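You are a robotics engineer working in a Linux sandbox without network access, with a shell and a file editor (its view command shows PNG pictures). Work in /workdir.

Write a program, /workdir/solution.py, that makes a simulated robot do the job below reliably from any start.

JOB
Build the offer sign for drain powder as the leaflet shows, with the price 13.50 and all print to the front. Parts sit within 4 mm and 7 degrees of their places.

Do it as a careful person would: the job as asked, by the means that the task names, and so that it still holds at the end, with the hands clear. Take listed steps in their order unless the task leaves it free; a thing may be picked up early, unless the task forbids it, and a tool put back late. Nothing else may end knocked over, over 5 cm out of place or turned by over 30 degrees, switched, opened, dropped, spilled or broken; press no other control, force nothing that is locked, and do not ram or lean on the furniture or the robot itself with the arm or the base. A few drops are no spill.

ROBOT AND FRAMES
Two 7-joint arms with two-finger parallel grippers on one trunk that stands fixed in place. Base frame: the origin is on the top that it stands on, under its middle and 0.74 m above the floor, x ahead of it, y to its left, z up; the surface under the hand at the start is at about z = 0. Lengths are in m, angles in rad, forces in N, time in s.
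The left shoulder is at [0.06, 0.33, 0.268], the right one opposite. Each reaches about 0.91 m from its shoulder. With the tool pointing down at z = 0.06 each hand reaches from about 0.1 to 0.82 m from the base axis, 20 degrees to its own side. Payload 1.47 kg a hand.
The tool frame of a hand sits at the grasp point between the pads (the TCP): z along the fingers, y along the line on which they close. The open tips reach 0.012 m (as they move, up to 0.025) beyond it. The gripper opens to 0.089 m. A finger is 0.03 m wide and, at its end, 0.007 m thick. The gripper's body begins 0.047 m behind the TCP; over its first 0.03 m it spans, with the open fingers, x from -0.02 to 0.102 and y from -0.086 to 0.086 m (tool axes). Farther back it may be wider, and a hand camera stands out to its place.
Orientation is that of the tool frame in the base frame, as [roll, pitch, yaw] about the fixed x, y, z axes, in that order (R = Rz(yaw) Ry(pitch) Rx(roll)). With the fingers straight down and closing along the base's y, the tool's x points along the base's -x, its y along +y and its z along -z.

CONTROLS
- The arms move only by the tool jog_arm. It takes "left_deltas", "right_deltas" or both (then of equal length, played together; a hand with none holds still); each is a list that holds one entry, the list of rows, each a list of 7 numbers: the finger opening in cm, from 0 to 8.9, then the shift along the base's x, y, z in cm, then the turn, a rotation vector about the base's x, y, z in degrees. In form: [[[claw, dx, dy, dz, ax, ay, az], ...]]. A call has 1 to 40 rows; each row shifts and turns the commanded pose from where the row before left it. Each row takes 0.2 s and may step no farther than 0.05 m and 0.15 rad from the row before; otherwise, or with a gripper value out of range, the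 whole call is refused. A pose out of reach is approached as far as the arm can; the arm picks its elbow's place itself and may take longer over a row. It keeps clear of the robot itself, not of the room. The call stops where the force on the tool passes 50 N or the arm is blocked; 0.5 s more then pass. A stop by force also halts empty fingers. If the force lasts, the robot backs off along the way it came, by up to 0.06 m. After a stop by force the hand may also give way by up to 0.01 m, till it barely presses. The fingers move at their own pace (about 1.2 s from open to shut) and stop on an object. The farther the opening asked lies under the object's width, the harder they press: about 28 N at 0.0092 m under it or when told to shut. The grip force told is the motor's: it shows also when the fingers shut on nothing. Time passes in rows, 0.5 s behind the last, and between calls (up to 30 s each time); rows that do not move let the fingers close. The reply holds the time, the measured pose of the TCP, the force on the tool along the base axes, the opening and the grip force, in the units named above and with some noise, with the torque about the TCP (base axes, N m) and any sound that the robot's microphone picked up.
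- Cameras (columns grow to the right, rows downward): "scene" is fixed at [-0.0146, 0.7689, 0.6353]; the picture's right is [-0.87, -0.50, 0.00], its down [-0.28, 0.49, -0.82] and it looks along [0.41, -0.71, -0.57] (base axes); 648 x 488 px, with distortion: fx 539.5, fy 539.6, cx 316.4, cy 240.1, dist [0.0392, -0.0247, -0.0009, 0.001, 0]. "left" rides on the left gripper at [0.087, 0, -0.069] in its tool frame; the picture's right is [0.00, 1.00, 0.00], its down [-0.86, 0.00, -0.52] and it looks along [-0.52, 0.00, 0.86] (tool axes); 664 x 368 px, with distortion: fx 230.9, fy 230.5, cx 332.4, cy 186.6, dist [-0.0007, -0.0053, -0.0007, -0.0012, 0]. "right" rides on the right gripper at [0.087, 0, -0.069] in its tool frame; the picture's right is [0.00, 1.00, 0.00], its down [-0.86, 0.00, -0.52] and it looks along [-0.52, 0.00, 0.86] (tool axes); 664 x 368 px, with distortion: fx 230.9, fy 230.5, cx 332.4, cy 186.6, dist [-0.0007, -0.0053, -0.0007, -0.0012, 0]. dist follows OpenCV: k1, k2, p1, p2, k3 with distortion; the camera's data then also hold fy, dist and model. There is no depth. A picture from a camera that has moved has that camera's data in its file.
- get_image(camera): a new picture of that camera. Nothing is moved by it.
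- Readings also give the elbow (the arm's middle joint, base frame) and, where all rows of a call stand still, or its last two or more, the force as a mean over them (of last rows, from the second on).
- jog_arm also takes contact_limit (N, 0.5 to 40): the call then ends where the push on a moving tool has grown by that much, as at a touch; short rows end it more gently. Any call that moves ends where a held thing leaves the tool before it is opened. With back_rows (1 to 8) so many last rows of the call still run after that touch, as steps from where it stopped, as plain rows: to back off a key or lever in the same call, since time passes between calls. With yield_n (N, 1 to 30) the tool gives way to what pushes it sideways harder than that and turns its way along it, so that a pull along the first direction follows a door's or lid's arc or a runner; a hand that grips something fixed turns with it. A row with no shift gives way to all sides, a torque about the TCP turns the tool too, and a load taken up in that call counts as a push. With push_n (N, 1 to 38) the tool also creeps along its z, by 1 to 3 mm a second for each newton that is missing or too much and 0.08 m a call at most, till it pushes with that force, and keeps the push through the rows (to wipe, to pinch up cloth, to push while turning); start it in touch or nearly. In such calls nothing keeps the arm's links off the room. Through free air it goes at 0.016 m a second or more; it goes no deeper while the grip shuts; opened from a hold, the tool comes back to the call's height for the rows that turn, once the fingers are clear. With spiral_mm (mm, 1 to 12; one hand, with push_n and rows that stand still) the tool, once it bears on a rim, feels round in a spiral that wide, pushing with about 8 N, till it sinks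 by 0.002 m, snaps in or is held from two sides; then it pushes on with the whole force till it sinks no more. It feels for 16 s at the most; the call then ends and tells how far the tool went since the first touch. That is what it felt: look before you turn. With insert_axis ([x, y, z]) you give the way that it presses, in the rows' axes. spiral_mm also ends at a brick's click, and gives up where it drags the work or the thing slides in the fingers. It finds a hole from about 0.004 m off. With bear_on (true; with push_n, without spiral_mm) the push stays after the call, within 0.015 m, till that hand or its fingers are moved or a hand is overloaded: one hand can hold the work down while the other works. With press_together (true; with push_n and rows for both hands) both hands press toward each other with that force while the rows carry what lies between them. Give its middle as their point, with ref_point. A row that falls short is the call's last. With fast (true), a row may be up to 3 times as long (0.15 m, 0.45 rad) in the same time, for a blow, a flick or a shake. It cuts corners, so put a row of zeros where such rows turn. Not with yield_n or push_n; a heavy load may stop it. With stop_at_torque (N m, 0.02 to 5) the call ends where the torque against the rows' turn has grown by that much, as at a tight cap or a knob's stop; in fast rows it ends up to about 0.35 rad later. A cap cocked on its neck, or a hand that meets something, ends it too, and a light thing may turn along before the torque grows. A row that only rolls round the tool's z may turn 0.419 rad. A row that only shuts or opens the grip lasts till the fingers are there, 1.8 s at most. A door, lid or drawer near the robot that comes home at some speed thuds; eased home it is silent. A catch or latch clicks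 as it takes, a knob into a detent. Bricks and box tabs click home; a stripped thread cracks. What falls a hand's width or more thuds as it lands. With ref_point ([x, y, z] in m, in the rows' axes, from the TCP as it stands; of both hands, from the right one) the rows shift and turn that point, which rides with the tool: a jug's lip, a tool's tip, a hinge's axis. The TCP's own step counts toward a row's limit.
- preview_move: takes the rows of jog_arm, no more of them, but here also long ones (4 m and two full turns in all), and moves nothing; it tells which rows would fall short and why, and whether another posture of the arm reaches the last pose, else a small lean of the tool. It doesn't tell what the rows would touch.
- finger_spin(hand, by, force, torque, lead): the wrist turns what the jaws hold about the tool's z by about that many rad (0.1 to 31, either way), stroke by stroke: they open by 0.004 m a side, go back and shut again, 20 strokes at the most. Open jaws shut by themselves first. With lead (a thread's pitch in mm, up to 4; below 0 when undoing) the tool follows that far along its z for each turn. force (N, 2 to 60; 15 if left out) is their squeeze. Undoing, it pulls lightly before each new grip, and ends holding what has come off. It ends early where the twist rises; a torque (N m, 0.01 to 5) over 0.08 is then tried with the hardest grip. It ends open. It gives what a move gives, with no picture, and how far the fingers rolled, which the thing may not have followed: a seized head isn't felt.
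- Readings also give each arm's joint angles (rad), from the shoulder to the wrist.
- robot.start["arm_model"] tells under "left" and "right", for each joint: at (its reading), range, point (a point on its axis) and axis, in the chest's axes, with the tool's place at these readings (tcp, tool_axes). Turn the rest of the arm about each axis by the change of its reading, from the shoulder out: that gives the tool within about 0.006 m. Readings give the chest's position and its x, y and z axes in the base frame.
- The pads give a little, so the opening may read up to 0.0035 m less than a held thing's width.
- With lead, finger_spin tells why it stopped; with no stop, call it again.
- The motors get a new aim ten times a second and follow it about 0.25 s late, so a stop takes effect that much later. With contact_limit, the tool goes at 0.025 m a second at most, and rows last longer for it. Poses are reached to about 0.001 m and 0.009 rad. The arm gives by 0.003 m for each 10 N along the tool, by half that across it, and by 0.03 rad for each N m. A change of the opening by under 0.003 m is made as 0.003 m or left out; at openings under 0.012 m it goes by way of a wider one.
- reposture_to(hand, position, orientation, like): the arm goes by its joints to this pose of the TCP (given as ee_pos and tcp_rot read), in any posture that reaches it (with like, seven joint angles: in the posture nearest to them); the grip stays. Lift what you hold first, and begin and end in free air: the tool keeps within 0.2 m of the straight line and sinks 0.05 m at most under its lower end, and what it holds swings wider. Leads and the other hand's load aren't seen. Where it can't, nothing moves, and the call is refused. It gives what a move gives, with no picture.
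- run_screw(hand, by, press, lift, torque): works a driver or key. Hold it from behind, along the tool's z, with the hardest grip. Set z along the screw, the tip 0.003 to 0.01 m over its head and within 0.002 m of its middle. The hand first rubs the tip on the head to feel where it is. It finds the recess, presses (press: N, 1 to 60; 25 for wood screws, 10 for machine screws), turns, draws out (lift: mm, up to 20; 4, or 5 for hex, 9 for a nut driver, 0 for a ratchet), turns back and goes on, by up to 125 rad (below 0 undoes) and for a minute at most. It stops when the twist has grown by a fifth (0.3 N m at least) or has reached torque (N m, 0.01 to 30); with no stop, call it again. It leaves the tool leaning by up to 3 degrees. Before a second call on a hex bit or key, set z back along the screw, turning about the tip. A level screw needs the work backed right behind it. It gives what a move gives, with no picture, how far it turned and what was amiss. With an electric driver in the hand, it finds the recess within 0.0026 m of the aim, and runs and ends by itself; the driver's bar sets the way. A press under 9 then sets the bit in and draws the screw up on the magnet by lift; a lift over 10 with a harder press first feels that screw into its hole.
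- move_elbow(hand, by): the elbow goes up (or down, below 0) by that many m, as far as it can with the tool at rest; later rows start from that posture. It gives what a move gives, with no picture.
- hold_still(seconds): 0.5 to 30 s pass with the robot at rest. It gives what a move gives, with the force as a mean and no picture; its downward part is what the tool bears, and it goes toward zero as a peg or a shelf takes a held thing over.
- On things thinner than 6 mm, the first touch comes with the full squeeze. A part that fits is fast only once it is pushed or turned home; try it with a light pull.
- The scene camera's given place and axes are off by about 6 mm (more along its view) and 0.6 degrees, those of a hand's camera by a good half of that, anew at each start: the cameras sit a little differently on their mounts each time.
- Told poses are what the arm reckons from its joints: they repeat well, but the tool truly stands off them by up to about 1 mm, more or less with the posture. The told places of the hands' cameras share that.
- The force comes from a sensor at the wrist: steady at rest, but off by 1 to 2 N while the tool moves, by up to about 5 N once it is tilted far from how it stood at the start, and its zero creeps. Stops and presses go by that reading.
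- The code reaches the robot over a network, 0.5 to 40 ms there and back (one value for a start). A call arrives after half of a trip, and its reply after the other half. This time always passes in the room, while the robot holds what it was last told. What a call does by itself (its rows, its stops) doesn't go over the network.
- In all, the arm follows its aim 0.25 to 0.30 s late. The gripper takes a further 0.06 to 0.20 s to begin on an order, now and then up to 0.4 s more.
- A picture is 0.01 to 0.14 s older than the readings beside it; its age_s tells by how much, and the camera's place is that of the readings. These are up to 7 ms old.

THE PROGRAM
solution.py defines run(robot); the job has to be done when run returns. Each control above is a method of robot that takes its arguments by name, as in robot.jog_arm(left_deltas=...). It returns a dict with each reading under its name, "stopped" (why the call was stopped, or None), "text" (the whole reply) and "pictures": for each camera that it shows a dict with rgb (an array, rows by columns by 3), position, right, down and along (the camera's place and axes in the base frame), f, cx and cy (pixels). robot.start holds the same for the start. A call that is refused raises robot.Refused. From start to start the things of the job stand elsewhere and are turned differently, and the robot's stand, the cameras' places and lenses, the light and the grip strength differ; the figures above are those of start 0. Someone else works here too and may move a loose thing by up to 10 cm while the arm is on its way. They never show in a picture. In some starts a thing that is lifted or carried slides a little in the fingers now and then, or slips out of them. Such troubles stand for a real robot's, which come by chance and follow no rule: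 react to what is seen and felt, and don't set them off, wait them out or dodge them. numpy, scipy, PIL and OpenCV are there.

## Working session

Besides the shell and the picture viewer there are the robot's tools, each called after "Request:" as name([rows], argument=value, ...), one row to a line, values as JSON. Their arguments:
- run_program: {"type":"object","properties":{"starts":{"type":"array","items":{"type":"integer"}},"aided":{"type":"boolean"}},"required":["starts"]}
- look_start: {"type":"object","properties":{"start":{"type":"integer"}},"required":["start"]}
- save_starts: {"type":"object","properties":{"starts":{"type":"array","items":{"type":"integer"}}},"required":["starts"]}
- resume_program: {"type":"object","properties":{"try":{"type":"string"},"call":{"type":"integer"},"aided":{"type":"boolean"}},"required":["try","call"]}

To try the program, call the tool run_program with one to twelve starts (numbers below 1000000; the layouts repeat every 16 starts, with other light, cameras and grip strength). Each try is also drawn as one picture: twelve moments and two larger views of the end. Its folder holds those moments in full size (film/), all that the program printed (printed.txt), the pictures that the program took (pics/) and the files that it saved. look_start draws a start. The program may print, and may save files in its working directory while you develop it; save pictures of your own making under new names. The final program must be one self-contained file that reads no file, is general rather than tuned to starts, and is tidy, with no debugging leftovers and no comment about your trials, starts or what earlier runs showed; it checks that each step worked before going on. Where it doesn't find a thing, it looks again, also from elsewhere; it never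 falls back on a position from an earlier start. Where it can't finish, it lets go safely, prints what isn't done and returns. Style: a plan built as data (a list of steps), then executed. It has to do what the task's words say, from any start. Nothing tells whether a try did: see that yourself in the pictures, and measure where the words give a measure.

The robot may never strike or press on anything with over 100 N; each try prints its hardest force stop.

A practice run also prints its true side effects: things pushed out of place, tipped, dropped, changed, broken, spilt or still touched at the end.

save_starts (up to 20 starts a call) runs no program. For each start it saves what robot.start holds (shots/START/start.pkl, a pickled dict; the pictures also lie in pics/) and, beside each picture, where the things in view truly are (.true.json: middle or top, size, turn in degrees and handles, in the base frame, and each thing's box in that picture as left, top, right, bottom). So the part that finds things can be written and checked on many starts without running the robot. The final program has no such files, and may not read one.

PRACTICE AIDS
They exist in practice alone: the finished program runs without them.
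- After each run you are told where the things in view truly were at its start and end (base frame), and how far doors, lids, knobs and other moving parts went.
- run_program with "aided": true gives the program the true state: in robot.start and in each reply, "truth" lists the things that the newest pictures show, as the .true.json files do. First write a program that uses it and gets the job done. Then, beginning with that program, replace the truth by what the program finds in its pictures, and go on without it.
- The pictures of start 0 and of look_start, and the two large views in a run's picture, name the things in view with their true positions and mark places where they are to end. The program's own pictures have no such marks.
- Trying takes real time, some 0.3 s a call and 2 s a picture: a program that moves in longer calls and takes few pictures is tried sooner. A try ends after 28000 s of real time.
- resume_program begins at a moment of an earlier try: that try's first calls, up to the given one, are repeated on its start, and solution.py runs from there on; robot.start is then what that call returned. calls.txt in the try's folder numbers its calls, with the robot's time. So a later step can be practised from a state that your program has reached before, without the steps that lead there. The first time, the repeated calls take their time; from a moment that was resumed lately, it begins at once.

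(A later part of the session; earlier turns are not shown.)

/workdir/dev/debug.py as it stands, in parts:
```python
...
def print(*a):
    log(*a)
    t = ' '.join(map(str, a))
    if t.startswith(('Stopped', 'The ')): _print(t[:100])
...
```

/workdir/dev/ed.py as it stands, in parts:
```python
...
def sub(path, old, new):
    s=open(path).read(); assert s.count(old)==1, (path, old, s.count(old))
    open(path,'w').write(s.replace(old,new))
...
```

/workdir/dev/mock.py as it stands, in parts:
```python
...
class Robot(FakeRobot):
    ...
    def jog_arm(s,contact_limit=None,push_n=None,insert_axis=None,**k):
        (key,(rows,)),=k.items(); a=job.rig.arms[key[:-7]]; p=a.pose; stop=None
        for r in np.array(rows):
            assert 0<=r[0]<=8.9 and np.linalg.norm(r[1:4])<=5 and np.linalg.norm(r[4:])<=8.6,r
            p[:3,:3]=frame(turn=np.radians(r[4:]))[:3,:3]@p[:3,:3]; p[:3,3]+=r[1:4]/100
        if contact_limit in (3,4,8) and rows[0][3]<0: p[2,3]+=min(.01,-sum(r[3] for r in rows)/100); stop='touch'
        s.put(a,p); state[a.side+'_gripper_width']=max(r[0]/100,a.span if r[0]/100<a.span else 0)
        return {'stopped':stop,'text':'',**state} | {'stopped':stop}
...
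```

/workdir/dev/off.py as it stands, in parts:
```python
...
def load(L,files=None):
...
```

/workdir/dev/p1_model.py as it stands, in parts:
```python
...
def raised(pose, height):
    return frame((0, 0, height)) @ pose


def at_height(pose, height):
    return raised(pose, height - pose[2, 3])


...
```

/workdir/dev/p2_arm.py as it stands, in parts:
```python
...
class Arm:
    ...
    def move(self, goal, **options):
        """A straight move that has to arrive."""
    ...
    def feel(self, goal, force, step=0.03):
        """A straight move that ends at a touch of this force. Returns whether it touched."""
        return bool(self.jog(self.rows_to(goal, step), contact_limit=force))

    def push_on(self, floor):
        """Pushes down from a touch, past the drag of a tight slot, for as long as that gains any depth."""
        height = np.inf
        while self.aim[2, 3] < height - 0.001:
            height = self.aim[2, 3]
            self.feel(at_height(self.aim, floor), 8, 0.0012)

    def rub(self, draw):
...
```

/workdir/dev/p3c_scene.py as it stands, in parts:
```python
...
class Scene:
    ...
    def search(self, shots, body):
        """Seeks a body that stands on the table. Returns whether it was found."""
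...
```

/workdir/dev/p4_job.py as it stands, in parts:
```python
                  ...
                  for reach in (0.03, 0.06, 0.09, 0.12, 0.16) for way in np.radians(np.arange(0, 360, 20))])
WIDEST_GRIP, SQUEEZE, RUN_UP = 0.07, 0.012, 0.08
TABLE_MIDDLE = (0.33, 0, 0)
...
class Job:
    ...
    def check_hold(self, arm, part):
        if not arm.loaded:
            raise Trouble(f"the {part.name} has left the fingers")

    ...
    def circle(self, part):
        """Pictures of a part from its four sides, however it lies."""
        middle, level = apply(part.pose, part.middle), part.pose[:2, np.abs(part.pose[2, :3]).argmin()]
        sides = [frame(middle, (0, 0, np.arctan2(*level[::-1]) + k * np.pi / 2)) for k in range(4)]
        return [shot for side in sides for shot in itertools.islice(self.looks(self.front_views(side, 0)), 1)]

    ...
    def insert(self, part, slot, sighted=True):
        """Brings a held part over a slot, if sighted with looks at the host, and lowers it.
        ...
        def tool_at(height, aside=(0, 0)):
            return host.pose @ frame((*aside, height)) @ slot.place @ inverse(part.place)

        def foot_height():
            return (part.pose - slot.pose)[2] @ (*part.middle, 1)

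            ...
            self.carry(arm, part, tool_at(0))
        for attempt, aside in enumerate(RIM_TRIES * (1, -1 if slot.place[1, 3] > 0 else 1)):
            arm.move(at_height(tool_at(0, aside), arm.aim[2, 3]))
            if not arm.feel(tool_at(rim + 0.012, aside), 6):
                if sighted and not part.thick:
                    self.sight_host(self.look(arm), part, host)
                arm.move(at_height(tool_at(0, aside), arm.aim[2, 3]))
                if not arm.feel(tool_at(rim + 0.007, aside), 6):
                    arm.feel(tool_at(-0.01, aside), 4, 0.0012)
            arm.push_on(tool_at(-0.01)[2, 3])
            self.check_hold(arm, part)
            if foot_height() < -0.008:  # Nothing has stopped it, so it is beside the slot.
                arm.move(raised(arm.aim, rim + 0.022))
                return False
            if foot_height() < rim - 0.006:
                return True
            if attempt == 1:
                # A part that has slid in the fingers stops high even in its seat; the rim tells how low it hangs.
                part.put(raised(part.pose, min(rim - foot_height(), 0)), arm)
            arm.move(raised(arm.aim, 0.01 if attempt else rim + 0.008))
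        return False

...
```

```bash
cd /workdir; python3 - <<'E'
import glob
for s,pic in ((101,482),(106,371),(107,377),(102,None)):
    pics=sorted(f.split('/')[-1] for f in glob.glob(f'runs/048_start{s}/pics/*.png'))[3:]
    L=[l.split() for l in open(f'runs/048_start{s}/calls.txt')]
    gi=[i for i,l in enumerate(L) if l[3]=='get_image']
    if pic is None: continue
    k=[i for i,p in enumerate(pics) if p.startswith('%03d'%pic)][0]
    print(s,len(gi),len(pics))
    a=gi[k-1]; b=gi[k+2]
    print(' '.join(f"{L[i][0]}:{L[i][3][:3]}+{float(L[i][1])-float(L[i-1][1]):.1f}" for i in range(a,b+1)))
    a=gi[k-8]; b=gi[k-6]
    print('prev',' '.join(f"{L[i][0]}:{L[i][3][:3]}+{float(L[i][1])-float(L[i-1][1]):.1f}" for i in range(a,b+1)))
E
grep -l "did not go in" runs/04*/printed.txt runs/04*/log.txt 2>/dev/null
```

```text
101 95 95
427:get+0.0 428:jog+1.1 429:jog+3.5 430:get+0.0 431:jog+1.1 432:jog+0.7 433:jog+5.3 434:jog+1.9 435:jog+1.8 436:jog+1.3 437:jog+1.1 438:jog+0.7 439:jog+1.2 440:jog+0.9 441:jog+1.6 442:rep+0.8 443:rep+0.9 444:jog+0.8 445:get+0.0 446:jog+1.7 447:rep+2.5 448:rep+1.5 449:rep+2.3 450:rep+1.6 451:rep+1.7 452:jog+1.4 453:rep+1.8 454:rep+2.2 455:rep+2.2 456:rep+2.3 457:jog+1.5 458:get+0.0
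prev 386:get+0.0 387:jog+1.0 388:jog+3.6 389:get+0.0 390:jog+1.1 391:jog+0.7 392:jog+5.0 393:jog+1.7 394:jog+1.1 395:jog+1.3 396:get+0.0
106 84 84
329:get+0.0 330:jog+1.1 331:jog+3.6 332:get+0.0 333:jog+1.3 334:jog+0.7 335:jog+5.6 336:jog+1.7 337:jog+1.6 338:jog+1.1 339:jog+0.8 340:jog+1.1 341:jog+1.0 342:jog+1.5 343:rep+0.9 344:rep+1.0 345:jog+0.7 346:get+0.0 347:jog+1.6 348:rep+2.5 349:rep+1.6 350:rep+2.3 351:rep+1.4 352:rep+2.4 353:jog+1.5 354:rep+2.5 355:rep+1.4 356:rep+2.2 357:rep+2.2 358:rep+1.3 359:jog+1.5 360:get+0.1
prev 297:get+0.1 298:jog+1.0 299:jog+3.6 300:get+0.0 301:jog+1.1 302:jog+0.7 303:jog+5.1 304:jog+2.0 305:jog+1.1 306:jog+1.4 307:get+0.0
107 71 71
331:get+0.0 332:jog+1.2 333:jog+3.6 334:get+0.0 335:jog+1.1 336:jog+0.8 337:jog+5.3 338:jog+2.0 339:jog+1.8 340:jog+1.4 341:jog+0.9 342:jog+0.8 343:jog+1.2 344:jog+1.0 345:jog+1.6 346:rep+1.0 347:rep+1.0 348:jog+0.7 349:get+0.1 350:jog+1.7 351:jog+3.6 352:get+0.0
prev 290:get+0.0 291:jog+1.2 292:jog+3.6 293:get+0.0 294:jog+1.1 295:jog+0.9 296:jog+4.8 297:jog+1.9 298:jog+1.1 299:jog+1.4 300:get+0.1
runs/048_start101/printed.txt
runs/048_start106/printed.txt
runs/048_start107/printed.txt
runs/043_start66/log.txt
```

```bash
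cd /workdir; python3 - <<'E'
import glob,re,collections
D=collections.defaultdict(list)
for f in sorted(glob.glob('runs/04[2-7]*/log.txt')+glob.glob('runs/029*/log.txt')+glob.glob('runs/030*/log.txt')):
    last=None
    for l in open(f):
        m=re.search(r'insert (True|False) \[(.*?)\]',l)
        if m: last=(m.group(1),[float(x) for x in m.group(2).split()])
        m=re.match(r'Done: fit the (.*)\.',l)
        if m and last: D[m.group(1)].append((round(last[1][2]),f.split('/')[1])); last=None
for k,v in D.items():
    print(k,sorted(collections.Counter(z for z,_ in v).items()),[r for z,r in v if z<-4][:8])
E
```

```text
drain powder card [(-4, 1), (-3, 1), (-1, 5), (0, 6)] []
post [(-1, 7), (0, 4), (2, 1), (4, 1)] []
head [(-1, 4), (0, 9)] []
figure 1 [(-4, 2), (-3, 4), (-2, 3), (0, 2)] []
figure 3 [(-2, 1), (-1, 8), (0, 1), (1, 1)] []
figure 5 [(-1, 5), (5, 1)] []
figure 0 [(-3, 3), (-2, 3)] []
offer card [(-11, 1), (-1, 3), (0, 1), (4, 1)] ['047_start98']
```

```bash
cd /workdir; grep -n "insert\|Done" runs/044_start72/log.txt | head -30; awk '/Done: fit the figure 5/,/Done: fit the figure 0/' runs/047_start99/log.txt | cut -c1-220; awk '/Done: fit the figure 5/,/Done: fit the figure 0/' runs/044_start72/log.txt | cut -c1-220
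```

```text
8:Done: find the parts.
23:   [96] insert [ 0.5  0.2 -0.5] t 183.3
26:Done: fit the drain powder card.
42:   [138] insert [ 0.3 -0.6  2.2] t 247.4
45:Done: fit the post.
60:   [178] insert [ 0.3  0.6 -0.2] t 310.9
63:Done: fit the head.
78:   [219] insert [-1.1  0.2 -3.1] t 371.6
81:Done: fit the figure 1.
96:   [260] insert [ 0.4  1.4 -1.1] t 434.2
99:Done: fit the figure 3.
114:   [293] insert [0.5 1.4 6.1] t 483.5
117:Done: fit the figure 5.
132:   [334] insert [-0.1  0.2 -2.1] t 545.7
135:Done: fit the figure 0.
150:   [366] insert [-0.2  0.3  3.9] t 593.4
153:Done: fit the offer card.
167:Done: check the sign.
Done: fit the figure 5.
   [397] choose_hold figure 0 left shift 0 pitch 0 x -1
   [403] follow True figure holder by [0.4 0.6 0.5] 0.93 figure holder err [-0.3  0.6 -0. ] yaw -0.0 tilt 0 |
   [406] follow True figure holder by [ 0.2 -0.2 -0.4] 0.97 figure holder err [-0.1  0.5 -0.5] yaw -0.1 tilt 0 |
   [409] shut 0.0048 z 0.0502
   [409] close_on True w 0.0048
   [410] held figure 0 err [ 0.2  0.4 -0.5] yaw 0.1 tilt 0 w 0.0048
   [412] held figure 0 err [-0.2  0.3  0.2] yaw 0.1 tilt 0 w 0.0048
   [412] has_slid False figure 0
   [418] held figure 0 err [ 0.4 -0.3 -1. ] yaw 0.1 tilt 1 w 0.0048
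   [418] follow True base by [ 0.1 -0.6 -0.2] 0.91 base err [ 0.7 -0.   0.4] yaw -0.2 tilt 0 | post err [0.6 0.  0.8] yaw -0.1 tilt 0 | head err [ 1.2 -0.2  1.2] yaw -0.0 tilt 0 |
   [421] held figure 0 err [ 0.3  0.2 -0.2] yaw 0.1 tilt 1 w 0.0048
   [421] follow True base by [-0.1  0.1 -0.8] 0.94 base err [ 0.7  0.1 -0.4] yaw -0.2 tilt 0 | post err [ 0.5 -0.  -0.2] yaw 0.0 tilt 0 | head err [ 1.1 -0.3  0.2] yaw 0.2 tilt 0 |
   [424] jog_arm STOP stopped in row 23 (left hand): the force on the tool changed by as much as  [ 0.1 -0.1  0.7] [ 322.5 -164.7  182.7] w 0.0048 t 706.3
   [425] jog_arm STOP stopped in row 7 (left hand): the force on the tool changed by as much as w [ 0.  -0.9  2.1] [ 322.5 -164.8  182.2] w 0.0048 t 708.5
   [425] insert True [ 1.6  0.2 -2.3] t 708.5
   [428] follow True base by [0.1 0.1 1. ] 0.96 base err [0.7 0.2 0.6] yaw -0.2 tilt 0 | post err [0.7 0.5 1.1] yaw -0.1 tilt 0 | head err [0.4 0.5 1.6] yaw -0.1 tilt 0 |
   [428] shows True figure 0 0.94 figure 0 err [ 0.7 -0.1  0. ] yaw -0.1 tilt 0
Done: fit the figure 0.
Done: fit the figure 5.
   [296] choose_hold figure 0 right shift 0 pitch 15 x 1
   [312] follow True figure holder by [ 1.2 -0.6  0.8] 0.93 figure holder err [ 1.  -1.1  0.4] yaw -0.5 tilt 0 |
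   [315] follow True figure holder by [-0.4  1.  -0.7] 0.98 figure holder err [ 0.6 -0.  -0.3] yaw -0.3 tilt 0 |
   [318] shut 0.0048 z 0.0539
   [318] close_on True w 0.0048
   [319] held figure 0 err [ 0.2  0.4 -0.4] yaw -0.2 tilt 0 w 0.0048
   [321] held figure 0 err [ 0.3  0.3 -0.2] yaw -0.2 tilt 0 w 0.0048
   [321] has_slid False figure 0
   [327] held figure 0 err [-0.2 -0.3 -0.4] yaw 0.3 tilt 0 w 0.0048
   [327] follow True base by [ 1.  -0.   0.1] 0.93 base err [ 1.  -0.2  0.2] yaw 0.2 tilt 0 | post err [0.9 0.1 0.2] yaw 0.2 tilt 0 | head err [0.7 0.3 0.3] yaw 0.2 tilt 0 |
   [330] held figure 0 err [-0.   0.3 -0.4] yaw 0.3 tilt 0 w 0.0048
   [330] follow True base by [-0.2 -0.1 -0. ] 0.93 base err [ 0.9 -0.3  0.2] yaw 0.1 tilt 0 | post err [0.8 0.  0.2] yaw 0.1 tilt 0 | head err [0.6 0.4 0.3] yaw 0.2 tilt 0 |
   [333] jog_arm STOP stopped in row 22 (right hand): the force on the tool changed by as much as [ 0.4 -1.1  0.1] [223.  -10.3 187.9] w 0.0048 t 544.1
   [334] jog_arm STOP stopped in row 5 (right hand): the force on the tool changed by as much as  [ 0.2 -1.9  1.5] [223.3 -10.4 187.6] w 0.0048 t 545.7
   [334] insert [-0.1  0.2 -2.1] t 545.7
   [337] follow True base by [-0.  -0.2 -0. ] 0.98 base err [ 0.9 -0.5  0.2] yaw 0.0 tilt 0 | post err [ 0.7 -0.5  0.2] yaw 0.2 tilt 0 | head err [ 0.4 -0.5  0.2] yaw 0.4 tilt 0 |
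   [337] shows True figure 0 0.37 figure 0 err [ 0.2 -0.3  0.2] yaw 0.4 tilt 0
Done: fit the figure 0.
```

```bash
cd /workdir; python3 - <<'E'
import glob,re,collections
D=collections.defaultdict(list)
for f in sorted(glob.glob('runs/04[2-7]*/log.txt')):
    last=None;n=0
    for l in open(f):
        if 'changed by as much' in l: n+=1
        m=re.search(r'insert (True |False )?\[(.*?)\]',l)
        if m: last=([float(x) for x in m.group(2).split()],n)
        if 'follow ' in l or 'held' in l: n=0
        m=re.match(r'Done: fit the (.*)\.',l)
        if m and last: D[m.group(1)].append((round(last[0][2]),f.split('/')[1],last[1])); last=None
for k,v in D.items():
    print(k,sorted(collections.Counter(z for z,_,_ in v).items()),[(r,z,n) for z,r,n in v if z<-4][:8])
    print('   stops',sorted(collections.Counter(n for z,_,n in v).items()))
E
```

```text
drain powder card [(-4, 1), (-3, 1), (-2, 1), (-1, 12), (0, 13), (4, 1)] []
   stops [(2, 24), (3, 4), (68, 1)]
post [(-1, 13), (0, 10), (1, 1), (2, 4), (4, 2)] []
   stops [(2, 23), (3, 4), (4, 2), (8, 1)]
head [(-1, 7), (0, 20), (1, 1), (12, 1)] []
   stops [(2, 28), (6, 1)]
figure 1 [(-4, 4), (-3, 8), (-2, 7), (0, 5), (3, 1)] []
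   stops [(2, 22), (3, 3)]
figure 3 [(-2, 3), (-1, 15), (0, 1), (1, 2), (2, 1), (3, 1)] []
   stops [(2, 23)]
figure 5 [(-2, 2), (-1, 12), (2, 1), (3, 1), (5, 1), (6, 1)] []
   stops [(2, 18)]
figure 0 [(-4, 1), (-3, 7), (-2, 9), (0, 1)] []
   stops [(2, 18)]
offer card [(-11, 1), (-2, 2), (-1, 7), (0, 3), (1, 1), (2, 1), (3, 1), (4, 2)] [('047_start98', -11, 1)]
   stops [(1, 1), (2, 17)]
```

```bash
cd /workdir; sed -n 1,247p dev/p1_model.py | sed -n '1,110p;205,247p'; sed -n 285,325p dev/p3_vision.py; ls shots | head -30 | tr '\n' ' '
```

```text
"""Builds the offer sign for drain powder, priced 13.50, in the order of the leaflet.

Things are found with the hand cameras by fitting box models to colours and edges. A thing's
frame has its origin under its middle, x to the right as its print is read, y to its back and
z up. Poses are 4 x 4 matrices, lengths are in m and angles in rad unless a name says degrees.
"""
import itertools
from contextlib import suppress
from typing import NamedTuple

import cv2
import numpy as np
from scipy.optimize import linear_sum_assignment
from scipy.spatial.transform import Rotation


class Trouble(Exception):
    """A step did not work out."""


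class NoWay(Trouble):
    """An arm does not reach a pose."""


class Lost(Trouble):
    """A fallen part cannot be recovered."""


# ---------------------------------------------------------------- geometry

def frame(position=(0, 0, 0), turn=(0, 0, 0)):
    pose = np.eye(4)
    pose[:3, :3] = cv2.Rodrigues(np.array(turn, float))[0]
    pose[:3, 3] = position
    return pose


def apply(pose, points):
    return np.asarray(points) @ pose[:3, :3].T + pose[:3, 3]


def inverse(pose):
    return np.linalg.inv(pose)


def raised(pose, height):
    return frame((0, 0, height)) @ pose


def at_height(pose, height):
    return raised(pose, height - pose[2, 3])


def heading(pose):
    return np.arctan2(pose[1, 0], pose[0, 0])


def levelled(pose):
    """The pose set upright on the table."""
    return frame((*pose[:2, 3], 0), (0, 0, heading(pose)))


def turn_between(start, goal):
    """The rotation vector, in base axes, that takes one pose's axes to the other's."""
    return Rotation.from_matrix(goal[:3, :3] @ start[:3, :3].T).as_rotvec()


def twist(pose):
    """A pose as six numbers: its shift and its rotation vector."""
    return np.r_[pose[:3, 3], turn_between(np.eye(4), pose)]


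DOWN = np.diag([-1.0, 1.0, -1.0, 1.0])
HALF_TURN = frame(turn=(0, 0, np.pi))


def hand_down(x, y, z, yaw):
    """Fingers down, with the hand's camera looking along the heading yaw."""
    return frame((x, y, z), (0, 0, yaw)) @ DOWN


class Box(NamedTuple):
    x: float
    y: float
    width: float
    depth: float
    bottom: float
    top: float
    colour: str = "dark"

    def block(self, pose):
        """The box in the room, as the pose of its middle and its half sizes."""
        middle = frame((self.x, self.y, (self.bottom + self.top) / 2))
        return pose @ middle, np.array([self.width, self.depth, self.top - self.bottom]) / 2


def beam(start, end, half_width):
    """A square block from one point to another."""
    start, end = np.asarray(start, float), np.asarray(end, float)
    along = end - start
    turn = Rotation.align_vectors([along], [[0, 0, 1]])[0].as_rotvec()
    half = np.array([half_width, half_width, np.linalg.norm(along) / 2])
    return frame((start + end) / 2, turn), half


def edge_points(blocks, spacing=0.008):
    """Points along all edges of blocks."""
    points = []
    for pose, half in blocks:
        for axis in range(3):
        self.place = pose if parent is None else inverse(parent.pose) @ pose

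    def rides_on(self, other):
        return self is other or (isinstance(self.parent, Body) and self.parent.rides_on(other))

    def blocks(self, pose=None):
        pose = self.pose if pose is None else pose
        return [box.block(pose) for box in self.boxes]


def slab(width, depth, height, colour="dark"):
    return [Box(0, 0, width, depth, 0, height, colour)]


TILE_SLOTS = (-0.0627, -0.024, 0.024, 0.0627)
TILE_ROW, CARD_ROW = -0.0093, 0.0098
RACK = [(x * 0.054, -0.035) for x in (-1.5, -0.5, 0.5, 1.5)] + [(x * 0.054, 0.035) for x in (-1, 0, 1)]
SHEET, SHEET_LEAN = Box(0, 0, 0.42, 0.004, 0, 0.297), frame(turn=(np.radians(-28), 0, 0))
LEAFLET_TOP = 0.265
TABLE = Box(0.32, 0, 0.76, 1.24, -0.1, 0).block(np.eye(4))


def make_kit():
    """All bodies by name, with the parts in their holders and nothing located yet."""
    base = Body("base",
                [Box(0, 0, 0.1587, 0.1088, 0.005, 0.0125), Box(0, 0.012, 0.032, 0.024, 0.0145, 0.042, "red"),
                 Box(0, -0.04, 0.11, 0.012, 0.0145, 0.0245, "red")],
                [Box(0, 0.012, 0.0206, 0.0127, 0.014, 0.042), Box(0, -0.04, 0.1005, 0.0036, 0.014, 0.0245)])
    head = Body("head", slab(0.172, 0.034, 0.04, "red"),
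                [Box(0, CARD_ROW, 0.1604, 0.0036, 0.024, 0.04)]
                + [Box(x, TILE_ROW, 0.0345, 0.0055, 0.026, 0.04) for x in TILE_SLOTS])
    cards = Body("card holder", slab(0.245, 0.1, 0.022))
    figures = Body("figure holder", slab(0.215, 0.1, 0.018))
    stand = Body("post holder", slab(0.06, 0.06, 0.03))
    parts = [Body("post", slab(0.02, 0.012, 0.12, "metal"), (), stand, frame((0, 0, 0.006))),
             Body("offer card", slab(0.16, 0.003, 0.125, "yellow"), (), cards, frame((0.03, 0.035, 0.004)))]
    parts += [Body(f"product card {k}", slab(0.1, 0.003, 0.052, "printed"), (), cards, frame((x, -0.035, 0.01)))
              for k, x in enumerate((-0.06, 0.06))]
    parts += [Body(f"tile {k}", slab(0.034, 0.005, 0.066, "white"), (), figures, frame((x, y, 0.005)))
              for k, (x, y) in enumerate(RACK)]
    return {body.name: body for body in [base, head, cards, figures, stand, *parts]}


    poses, least = [], max(0.02, 0.3 * scores.max())
    for _ in range(count):
        turn, row, column = np.unravel_index(scores.argmax(), scores.shape)
        if scores[turn, row, column] > least:
            poses.append(frame((*FIELD[row, column], 0), (0, 0, yaws[turn])))
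        scores[:, np.linalg.norm(FIELD - FIELD[row, column], axis=2) < 0.02] = 0
    return poses


def seek_leaflet(shots, bodies):
    """The block of a sheet, facing the robot, that covers the most printed paper; None if there is too little."""
    cell = 0.0125
    grid = np.moveaxis(np.mgrid[0.01:0.25:0.02, 0:0.95:cell, -0.8:0.8:cell], 0, -1)[..., [1, 2, 0]]
    printed, brush = np.zeros(grid.shape), np.ones((25, 25))
    for shot in shots:
        light = np.log(shot.image[..., 1] + 0.1)
        ink = cv2.morphologyEx(light, cv2.MORPH_BLACKHAT, brush)
        paper = ramp(light + ink, 0.1, 0.2) * cv2.dilate(ramp(ink, 0.15, 0.4), brush)
        pixels, seen = shot.sight(grid.reshape(-1, 3), bodies)
        weights = seen * (lookup(paper, pixels) - 0.3) / np.maximum(shot.project(grid)[1].ravel(), 0.2) ** 3
        printed += (grid - shot.camera[:3, 3]) * weights.reshape(*grid.shape[:3], 1) / len(shots)
    best, block = 0.4, None
    for yaw in np.radians(np.arange(-135, -44, 3)):
        sheet, scores = frame(turn=(0, 0, yaw)) @ SHEET_LEAN, 0
        for layer, up in zip(printed @ sheet[:3, 1], grid[:, 0, 0, 2] / sheet[2, 2]):
            line = apply(sheet, np.linspace((-SHEET.width / 2, 0, up), (SHEET.width / 2, 0, up), 100))
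            kernel = np.histogram2d(*line[:, :2].T, 45, [(-22.5 * cell, 22.5 * cell)] * 2)[0] / 100 / len(grid)
            scores = scores + cv2.filter2D(layer, -1, kernel, borderType=cv2.BORDER_CONSTANT)
        if scores.max() > best:
            foot = grid[0].reshape(-1, 3)[scores.argmax()] * (1, 1, 0)
            best, block = scores.max(), SHEET.block(frame(foot) @ sheet)
    return block


def slide_misfits(before, after, part, slides):
    """How unlike two pictures show the top of a thin part in the fingers, had it sunk by each of these lengths."""
    width, _, height = part.size
    near = np.sign(apply(inverse(after.pose_of(part)), after.camera[:3, 3])[0])
    corner = np.array([near * min(width / 2, 0.04), 0, height])
    line = np.vstack([np.linspace((-near * width / 2, 0, height), corner, 60),
                      np.linspace(corner, corner - (0, 0, 0.015 * (width < 0.08)), 20)])
0 1 10 11 12 13 14 15 2 3 4 5 6 7 8 9 
```

```bash
cd /workdir; python3 - <<'E'
import json,cv2,numpy as np,glob
def proj(d,P):
    R=np.array([d['right'],d['down'],d['along']]); q=(P-d['position'])@R.T
    ok=q[:,2]>0.03
    K=np.array([[d['f'],0,d['cx']],[0,d['fy'],d['cy']],[0,0,1]])
    ok&=np.abs(q[:,:2]/q[:,2:]).max(1)<1.6
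    return cv2.projectPoints(q[ok],np.zeros(3),np.zeros(3),K,np.array(d['dist'],float))[0][:,0]
fs=['runs/048_start104/pics/580_right','runs/048_start104/pics/575_right']
for s in (101,102,103,105,106,107,108,109,110,111):
    fs.append(sorted(f[:-5] for f in glob.glob(f'runs/048_start{s}/pics/*_right.json'))[2])
ims=[]
for f in fs:
    d=json.load(open(f+'.json')); im=cv2.imread(f+'.png')
    for x,c in ((.70,(0,255,0)),(.76,(0,0,255))):
        P=np.array([(x,y,0) for y in np.arange(-.62,.63,.04)])
        for p in proj(d,P): cv2.circle(im,tuple(int(v) for v in p),1,c,-1)
    im=im[::-1,::-1].copy(); cv2.putText(im,f[9:17],(4,16),0,.55,(0,255,255),1)
    ims.append(cv2.resize(im,None,fx=.8,fy=.8))
cv2.imwrite('m0.png',np.vstack([np.hstack(ims[3*r:3*r+3]) for r in range(4)]))
E
```

```text
(no output)
```

View /workdir/m0.png

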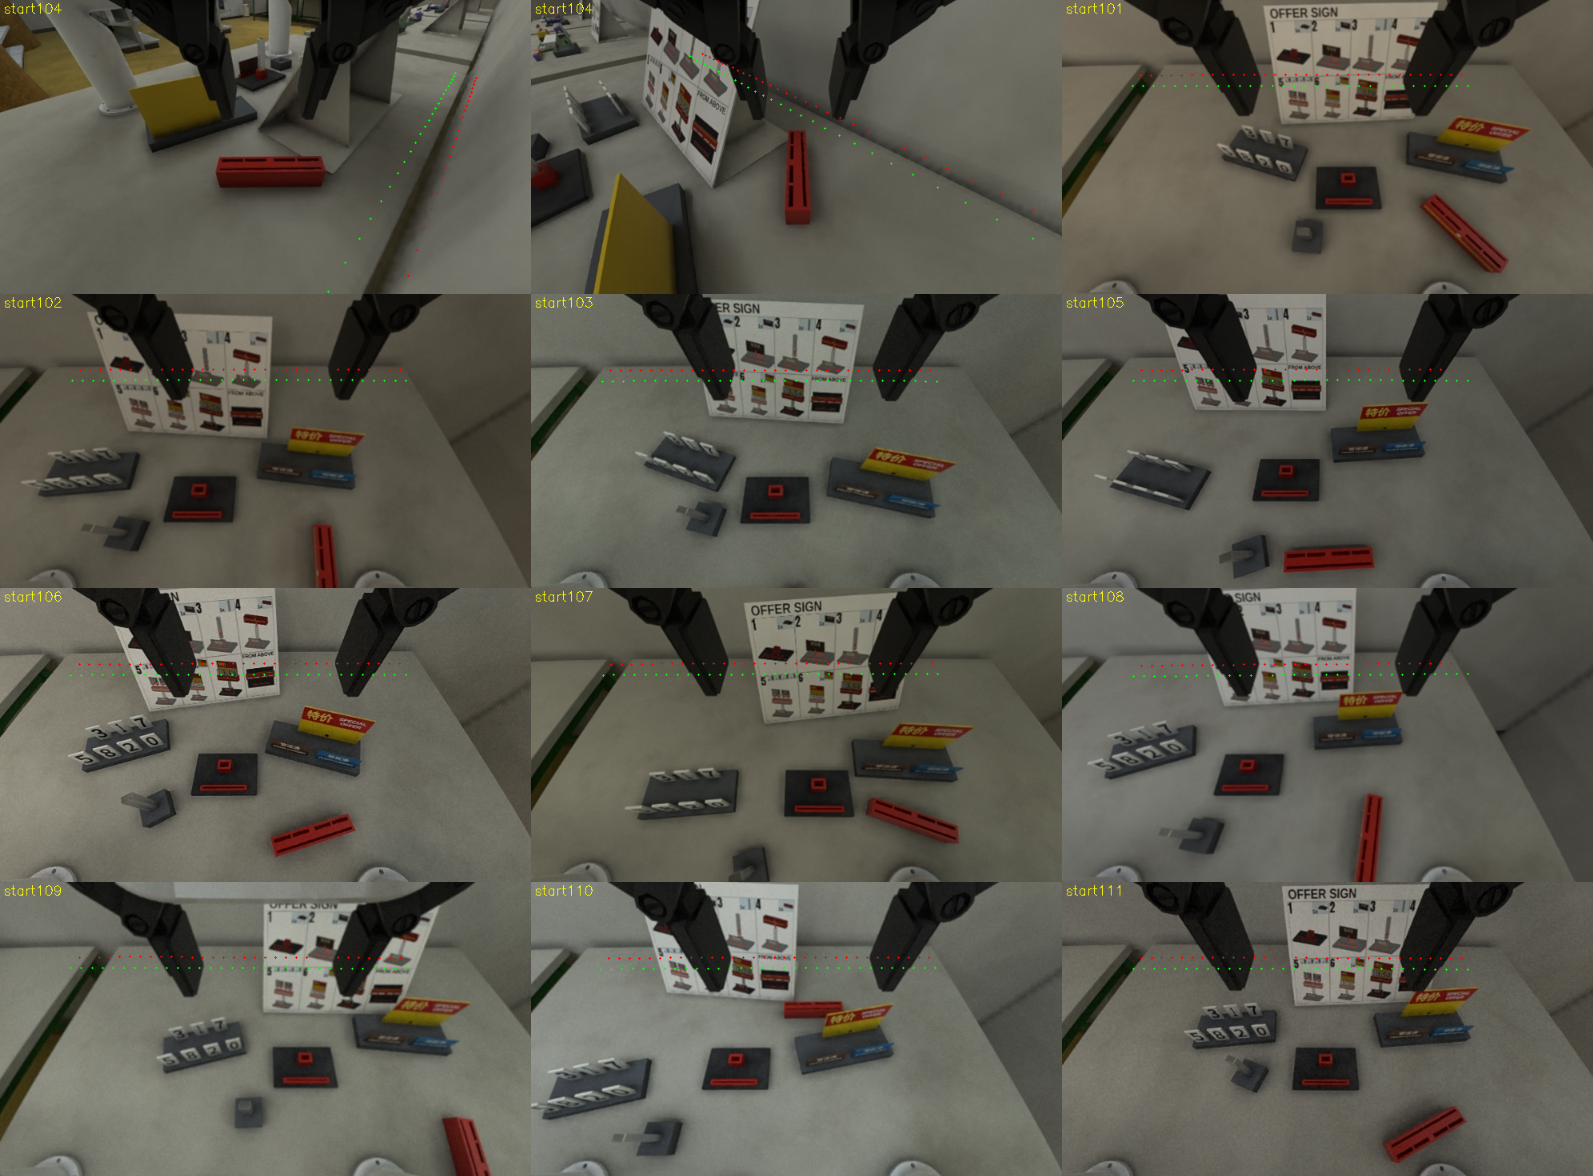

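```bash
cd /workdir
cat > solution.py <<'E'
import numpy as np
def run(robot):
    s = robot.start
    z0 = s['left_ee_pos'][2]
    print('start', s['left_ee_pos'], s['left_wrist_force'], s['stopped'])
    for rows, d in ((8, None),):
        pass
    floor = z0 - 0.0085
    z = z0
    for k in range(4):
        n = int((z - floor) / 0.0012) + 1
        r = robot.jog_arm(left_deltas=[[[0, 0, 0, -(z - floor) * 100 / n, 0, 0, 0]] * n], contact_limit=8)
        gain = z - r['left_ee_pos'][2]; z = r['left_ee_pos'][2]
        print(n, 'rows', 'gain %.1f' % (gain * 1000), np.round(r['left_wrist_force'], 1), (r['stopped'] or 'no stop')[:20], r['t'])
        if gain < 0.001: break
E
```

```text
(no output)
```

Request:
resume_program(try="048_start107", call=337)

```text
start 107: the program ran to its end; ended at 549 s after 1 calls; force stops 0; side effects: ps zero is still touched; picture: runs/049_start107/film.png
truly, at the start (base frame, m): sign post middle [0.119, -0.008, 0.066], turned -74.0 degrees; sign head middle [0.208, -0.347, 0.02], turned 71.0 degrees; figure one tile middle [0.301, 0.159, 0.038], turned -85.0 degrees; figure three tile middle [0.296, 0.213, 0.038], turned -85.0 degrees; figure five tile middle [0.224, 0.234, 0.038], turned -85.0 degrees; figure zero tile middle [0.238, 0.073, 0.038], turned -85.0 degrees; offer card middle [0.387, -0.406, 0.067], turned -93.0 degrees; drain powder card middle [0.323, -0.312, 0.036], turned -93.0 degrees; figure seven tile middle [0.305, 0.106, 0.038], turned -85.0 degrees; figure two tile middle [0.233, 0.126, 0.038], turned -85.0 degrees; figure holder middle [0.266, 0.156, 0.009], turned -85.0 degrees; figure eight tile middle [0.228, 0.18, 0.038], turned -85.0 degrees; leaflet middle [0.596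, -0.197, 0.133], turned -82.0 degrees; card holder middle [0.354, -0.374, 0.011], turned -93.0 degrees; floor cleaner card middle [0.316, -0.432, 0.036], turned -93.0 degrees; sign base middle [0.27, -0.15, 0.021], turned -90.0 degrees
truly, at the end (base frame, m): sign post middle [0.281, -0.15, 0.074], turned 90.0 degrees; sign head middle [0.28, -0.15, 0.134], turned -90.0 degrees; figure one tile middle [0.27, -0.089, 0.175], turned -90.0 degrees; figure three tile middle [0.27, -0.128, 0.174], turned -90.0 degrees; figure five tile middle [0.269, -0.176, 0.172], turned -90.0 degrees; figure zero tile middle [0.27, -0.213, 0.171], turned -90.0 degrees; offer card middle [0.387, -0.406, 0.067], turned -93.0 degrees; drain powder card middle [0.23, -0.15, 0.04], turned -90.0 degrees; sign base middle [0.27, -0.15, 0.021], turned -90.0 degrees; card holder middle [0.354, -0.374, 0.011], turned -93.0 degrees; floor cleaner card middle [0.315, -0.432, 0.036], turned -93.0 degrees; post holder middle [0.12, -0.008, 0.015], turned -75.0 degrees; leaflet middle [0.596, -0.197, 0.133], turned -82.0 degrees; figure seven tile middle [0.306, 0.105, 0.038], turned -86.0 degrees; figure two tile middle [0.234, 0.127, 0.038], turned -86.0 degrees; figure holder middle [0.267, 0.156, 0.009], turned -86.0 degrees
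start [0.2706, -0.2127, 0.1843] [0.2, -0.5, 1.4] stopped in row 23 (left hand): the force on the tool changed by as much as was asked; the commanded pose now lies on the row's line, as far along as the tool got
8 rows gain 0.4 [ 0.5 -1.   1.9] stopped in row 8 (le 549.2
```

```bash
cd /workdir; sed -i 's/z0 - 0.0085/z0 - 0.0073/; s/range(4)/range(6)/' solution.py
```

```text
(no output)
```

Request:
resume_program(try="048_start107", call=337)

```text
start 107: the program ran to its end; ended at 554 s after 5 calls; force stops 0; side effects: ps zero is still touched; ps five is still touched; picture: runs/050_start107/film.png
truly, at the start (base frame, m): sign post middle [0.119, -0.008, 0.066], turned -74.0 degrees; sign head middle [0.208, -0.347, 0.02], turned 71.0 degrees; figure one tile middle [0.301, 0.159, 0.038], turned -85.0 degrees; figure three tile middle [0.296, 0.213, 0.038], turned -85.0 degrees; figure five tile middle [0.224, 0.234, 0.038], turned -85.0 degrees; figure zero tile middle [0.238, 0.073, 0.038], turned -85.0 degrees; offer card middle [0.387, -0.406, 0.067], turned -93.0 degrees; drain powder card middle [0.323, -0.312, 0.036], turned -93.0 degrees; figure seven tile middle [0.305, 0.106, 0.038], turned -85.0 degrees; figure two tile middle [0.233, 0.126, 0.038], turned -85.0 degrees; figure holder middle [0.266, 0.156, 0.009], turned -85.0 degrees; figure eight tile middle [0.228, 0.18, 0.038], turned -85.0 degrees; leaflet middle [0.596, -0.197, 0.133], turned -82.0 degrees; card holder middle [0.354, -0.374, 0.011], turned -93.0 degrees; floor cleaner card middle [0.316, -0.432, 0.036], turned -93.0 degrees; sign base middle [0.27, -0.15, 0.021], turned -90.0 degrees
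truly, at the end (base frame, m): sign post middle [0.282, -0.151, 0.074], turned 90.0 degrees; sign head middle [0.281, -0.154, 0.134], turned -90.0 degrees; figure one tile middle [0.269, -0.096, 0.18], turned -90.0 degrees; figure three tile middle [0.27, -0.134, 0.175], turned -90.0 degrees; figure five tile middle [0.269, -0.182, 0.17], turned -90.0 degrees; figure zero tile middle [0.271, -0.22, 0.166], turned -90.0 degrees; offer card middle [0.387, -0.406, 0.067], turned -93.0 degrees; drain powder card middle [0.23, -0.15, 0.04], turned -90.0 degrees; sign base middle [0.27, -0.15, 0.021], turned -90.0 degrees; card holder middle [0.354, -0.374, 0.011], turned -93.0 degrees; floor cleaner card middle [0.315, -0.432, 0.036], turned -93.0 degrees; post holder middle [0.12, -0.008, 0.015], turned -75.0 degrees; leaflet middle [0.596, -0.197, 0.133], turned -82.0 degrees; figure two tile middle [0.234, 0.127, 0.038], turned -86.0 degrees; figure holder middle [0.267, 0.156, 0.009], turned -86.0 degrees; figure eight tile middle [0.23, 0.181, 0.038], turned -85.0 degrees
start [0.2706, -0.2127, 0.1843] [0.2, -0.5, 1.4] stopped in row 23 (left hand): the force on the tool changed by as much as was asked; the commanded pose now lies on the row's line, as far along as the tool got
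7 rows gain 1.2 [-0.3 -1.6  8.7] no stop 548.9
6 rows gain 2.5 [-0.5 -2.8 13.3] no stop 550.7
4 rows gain 1.4 [-0.7 -3.7 14.2] no stop 552.1
2 rows gain 1.2 [-0.7 -4.9 16.3] no stop 553.1
1 rows gain 0.5 [-1.  -5.  16.7] no stop 553.9
```

```bash
cd /workdir; cat dev/ed.py; python3 - <<'E'
import sys; sys.path.insert(0,'dev')
from ed import *
sub(A,'''        """Pushes down from a touch, past the drag of a tight slot, for as long as that gains any depth."""
        height = np.inf
        while self.aim[2, 3] < height - 0.001:
            height = self.aim[2, 3]
            self.feel(at_height(self.aim, floor), 8, 0.0012)
''','''        """Pushes down from a touch, past the drag of a tight slot, as long as that gains depth above a floor."""
        height = np.inf
        while floor < self.aim[2, 3] < height - 0.001:
            height = self.aim[2, 3]
            self.feel(raised(self.aim, -0.016), 8, 0.0012)
''')
sub(J,'''                    arm.feel(tool_at(-0.01, aside), 4, 0.0012)
            arm.push_on(tool_at(-0.01)[2, 3])
            self.check_hold(arm, part)
            if foot_height() < -0.008:  # Nothing has stopped it, so it is beside the slot.
                arm.move(raised(arm.aim, rim + 0.022))
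                return False
''','''                    arm.feel(tool_at(-TOO_DEEP - 0.002, aside), 4, 0.0012)
            arm.push_on(tool_at(-TOO_DEEP)[2, 3])
            self.check_hold(arm, part)
            if foot_height() < -TOO_DEEP:  # Nothing has stopped it, so it is beside the slot.
                arm.move(raised(arm.aim, rim + 0.012 - foot_height()))
                return False
''')
sub(J,'WIDEST_GRIP, SQUEEZE, RUN_UP = 0.07, 0.012, 0.08','WIDEST_GRIP, SQUEEZE, RUN_UP, TOO_DEEP = 0.07, 0.012, 0.08, 0.012')
E
sed -n 108,135p dev/p1_model.py; cat dev/ld.py; ls runs/047_start99 | head -8
```

```text
A='/workdir/dev/p2_arm.py'; J='/workdir/dev/p4_job.py'; S='/workdir/dev/p3c_scene.py'; V='/workdir/dev/p3_vision.py'; M='/workdir/dev/p1_model.py'; F='/workdir/dev/p3b_fallen.py'; D='/workdir/dev/debug.py'
def sub(path, old, new):
    s=open(path).read(); assert s.count(old)==1, (path, old, s.count(old))
    open(path,'w').write(s.replace(old,new))
def between(path, a, b, new):
    s=open(path).read(); i=s.index(a); j=s.index(b,i); open(path,'w').write(s[:i]+new+s[j:])
    points = []
    for pose, half in blocks:
        for axis in range(3):
            along = np.linspace(-1, 1, int(2 * half[axis] / spacing) + 2)
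            sides = np.repeat([(-1.0, -1.0), (-1, 1), (1, -1), (1, 1)], len(along), axis=0)
            points.append(apply(pose, np.insert(sides, axis, np.tile(along, 4), axis=1) * half))
    return np.vstack(points)


def in_blocks(points, blocks):
    """Points in the axes of every block, and the blocks' half sizes, by axis, block and point."""
    poses, halves = (np.array(each, np.float32) for each in zip(*blocks))
    turns = poses[:, :3, :3].transpose(2, 0, 1)
    local = turns @ np.float32(points).T - (turns * poses[:, :3, 3]).sum(axis=2, keepdims=True)
    return local, halves.T[..., None]


def distances(points, blocks):
    """How far each point is from the nearest block; below 0 inside one."""
    local, halves = in_blocks(points, blocks)
    outside = np.abs(local) - halves
    return (np.linalg.norm(np.maximum(outside, 0), axis=0) + np.minimum(outside.max(axis=0), 0)).min(axis=0)


def gap_between(blocks, others, spacing=0.008):
    return min(distances(edge_points(blocks, spacing), others).min(),
               distances(edge_points(others, spacing), blocks).min())

import sys, pickle, glob, os
os.environ['OMP_NUM_THREADS']='1'
import numpy as np, cv2
src=''.join(open(f'/workdir/dev/{p}').read() for p in sorted(os.listdir('/workdir/dev')) if p[0]=='p' and p[1].isdigit() and p.endswith('.py'))
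exec(compile(src,'sol','exec'))
np.set_printoptions(precision=1, suppress=True, linewidth=200)
TN = {'base': 'sign base', 'head': 'sign head', 'post': 'sign post', **{f'figure {d}': f'figure {w} tile' for d, w in zip('0123578', 'zero one two three five seven eight'.split())}}

def rehome(job):
    spots = {**{f'figure {d}': k for d, k in zip('5820317', range(7))}}
    fresh = make_kit(); job.homes = {}
    for name, b in job.kit.items():
        t = fresh.get(name) or (fresh[f'tile {spots[name]}'] if name in spots else fresh['product card %d' % (name != 'drain powder card')])
        if t.parent: job.homes[b] = Slot(job.kit[t.parent.name], t.place, t.parent.size[2] - t.place[2, 3])
class FakeRobot:
    class Refused(Exception): pass
def moment(path, job=None):
    d=pickle.load(open(path,'rb'))
    if job is None:
        r=FakeRobot(); r.start=d['state']; job=Job(r)
    job.rig.state=dict(d['state'])
    old=list(job.kit.values()) if not hasattr(job,'_orig') else job._orig
    job._orig=old
    fresh=make_kit()
    job.kit.clear()
    for name,boxes,slots,par,place in d['kit']:
        twin=fresh.get(name) or make_kit()['tile 0' if name.startswith('figure ') else 'product card 0']
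        twin.name=name; job.kit[name]=twin
    for name,boxes,slots,par,place in d['kit']:
        b=job.kit[name]; b.place=place; b.parent=None if par is None else job.rig.arms.get(par) or job.kit[par]
    job.scene.leaflet=d.get('leaflet'); job.scene.wobbly={job.kit[n]:frame(next(f.seat for f in FITTINGS if f.part==n)) for n in d['wobbly']}
    for a in job.arms:
        a.mount,a.calibrated=d['mounts'][a.side]; a.aim=a.pose
    rehome(job)
    shot=Shot(d['pic'],job.rig.arms[d['side']])
    return job,shot
def truth(job,body):
    return {t['name']: t for t in job.rig.state.get('truth', [])}.get(TN.get(body.name, body.name))
def versus(job, body):
    t = truth(job,body)
    if not t or not body.located: return ''
    c = apply(body.pose, (0, 0, t['size'][2] / 2))
    return f"{body.name} err {(c - t['centre']) * 1000} yaw {(np.degrees(heading(body.pose)) - t['yaw'] + 90) % 180 - 90:.1f} tilt {t['tilt']}"
def draw(shot, bodies, allb, scale=2, crop=None, gain=1.6):
    im=cv2.resize(np.clip(shot.lens['rgb']*gain,0,255).astype(np.uint8),None,fx=scale,fy=scale,interpolation=cv2.INTER_CUBIC)
    for b in bodies:
        t=trace(shot,b,allb,1.5)
        px=shot.project(apply(shot.pose_of(b),t.points))[0]
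        for p in px: cv2.circle(im,tuple(int(round(v)) for v in (p+.5)*scale-.5),1,(0,255,0),-1)
    if crop: x0,y0,x1,y1=crop; im=im[y0*scale:y1*scale,x0*scale:x1*scale]
    return im
def grid(ims,cols,out='/workdir/a.png'):
    h=max(i.shape[0] for i in ims); w=max(i.shape[1] for i in ims)
    G=np.zeros((h*((len(ims)+cols-1)//cols),w*cols,3),np.uint8)
    for k,i in enumerate(ims): G[k//cols*h:k//cols*h+i.shape[0],k%cols*w:k%cols*w+i.shape[1]]=i
    cv2.imwrite(out,G[...,::-1])
calls.txt
film
film.png
log.txt
pics
printed.txt
s012.pkl
s015.pkl
```

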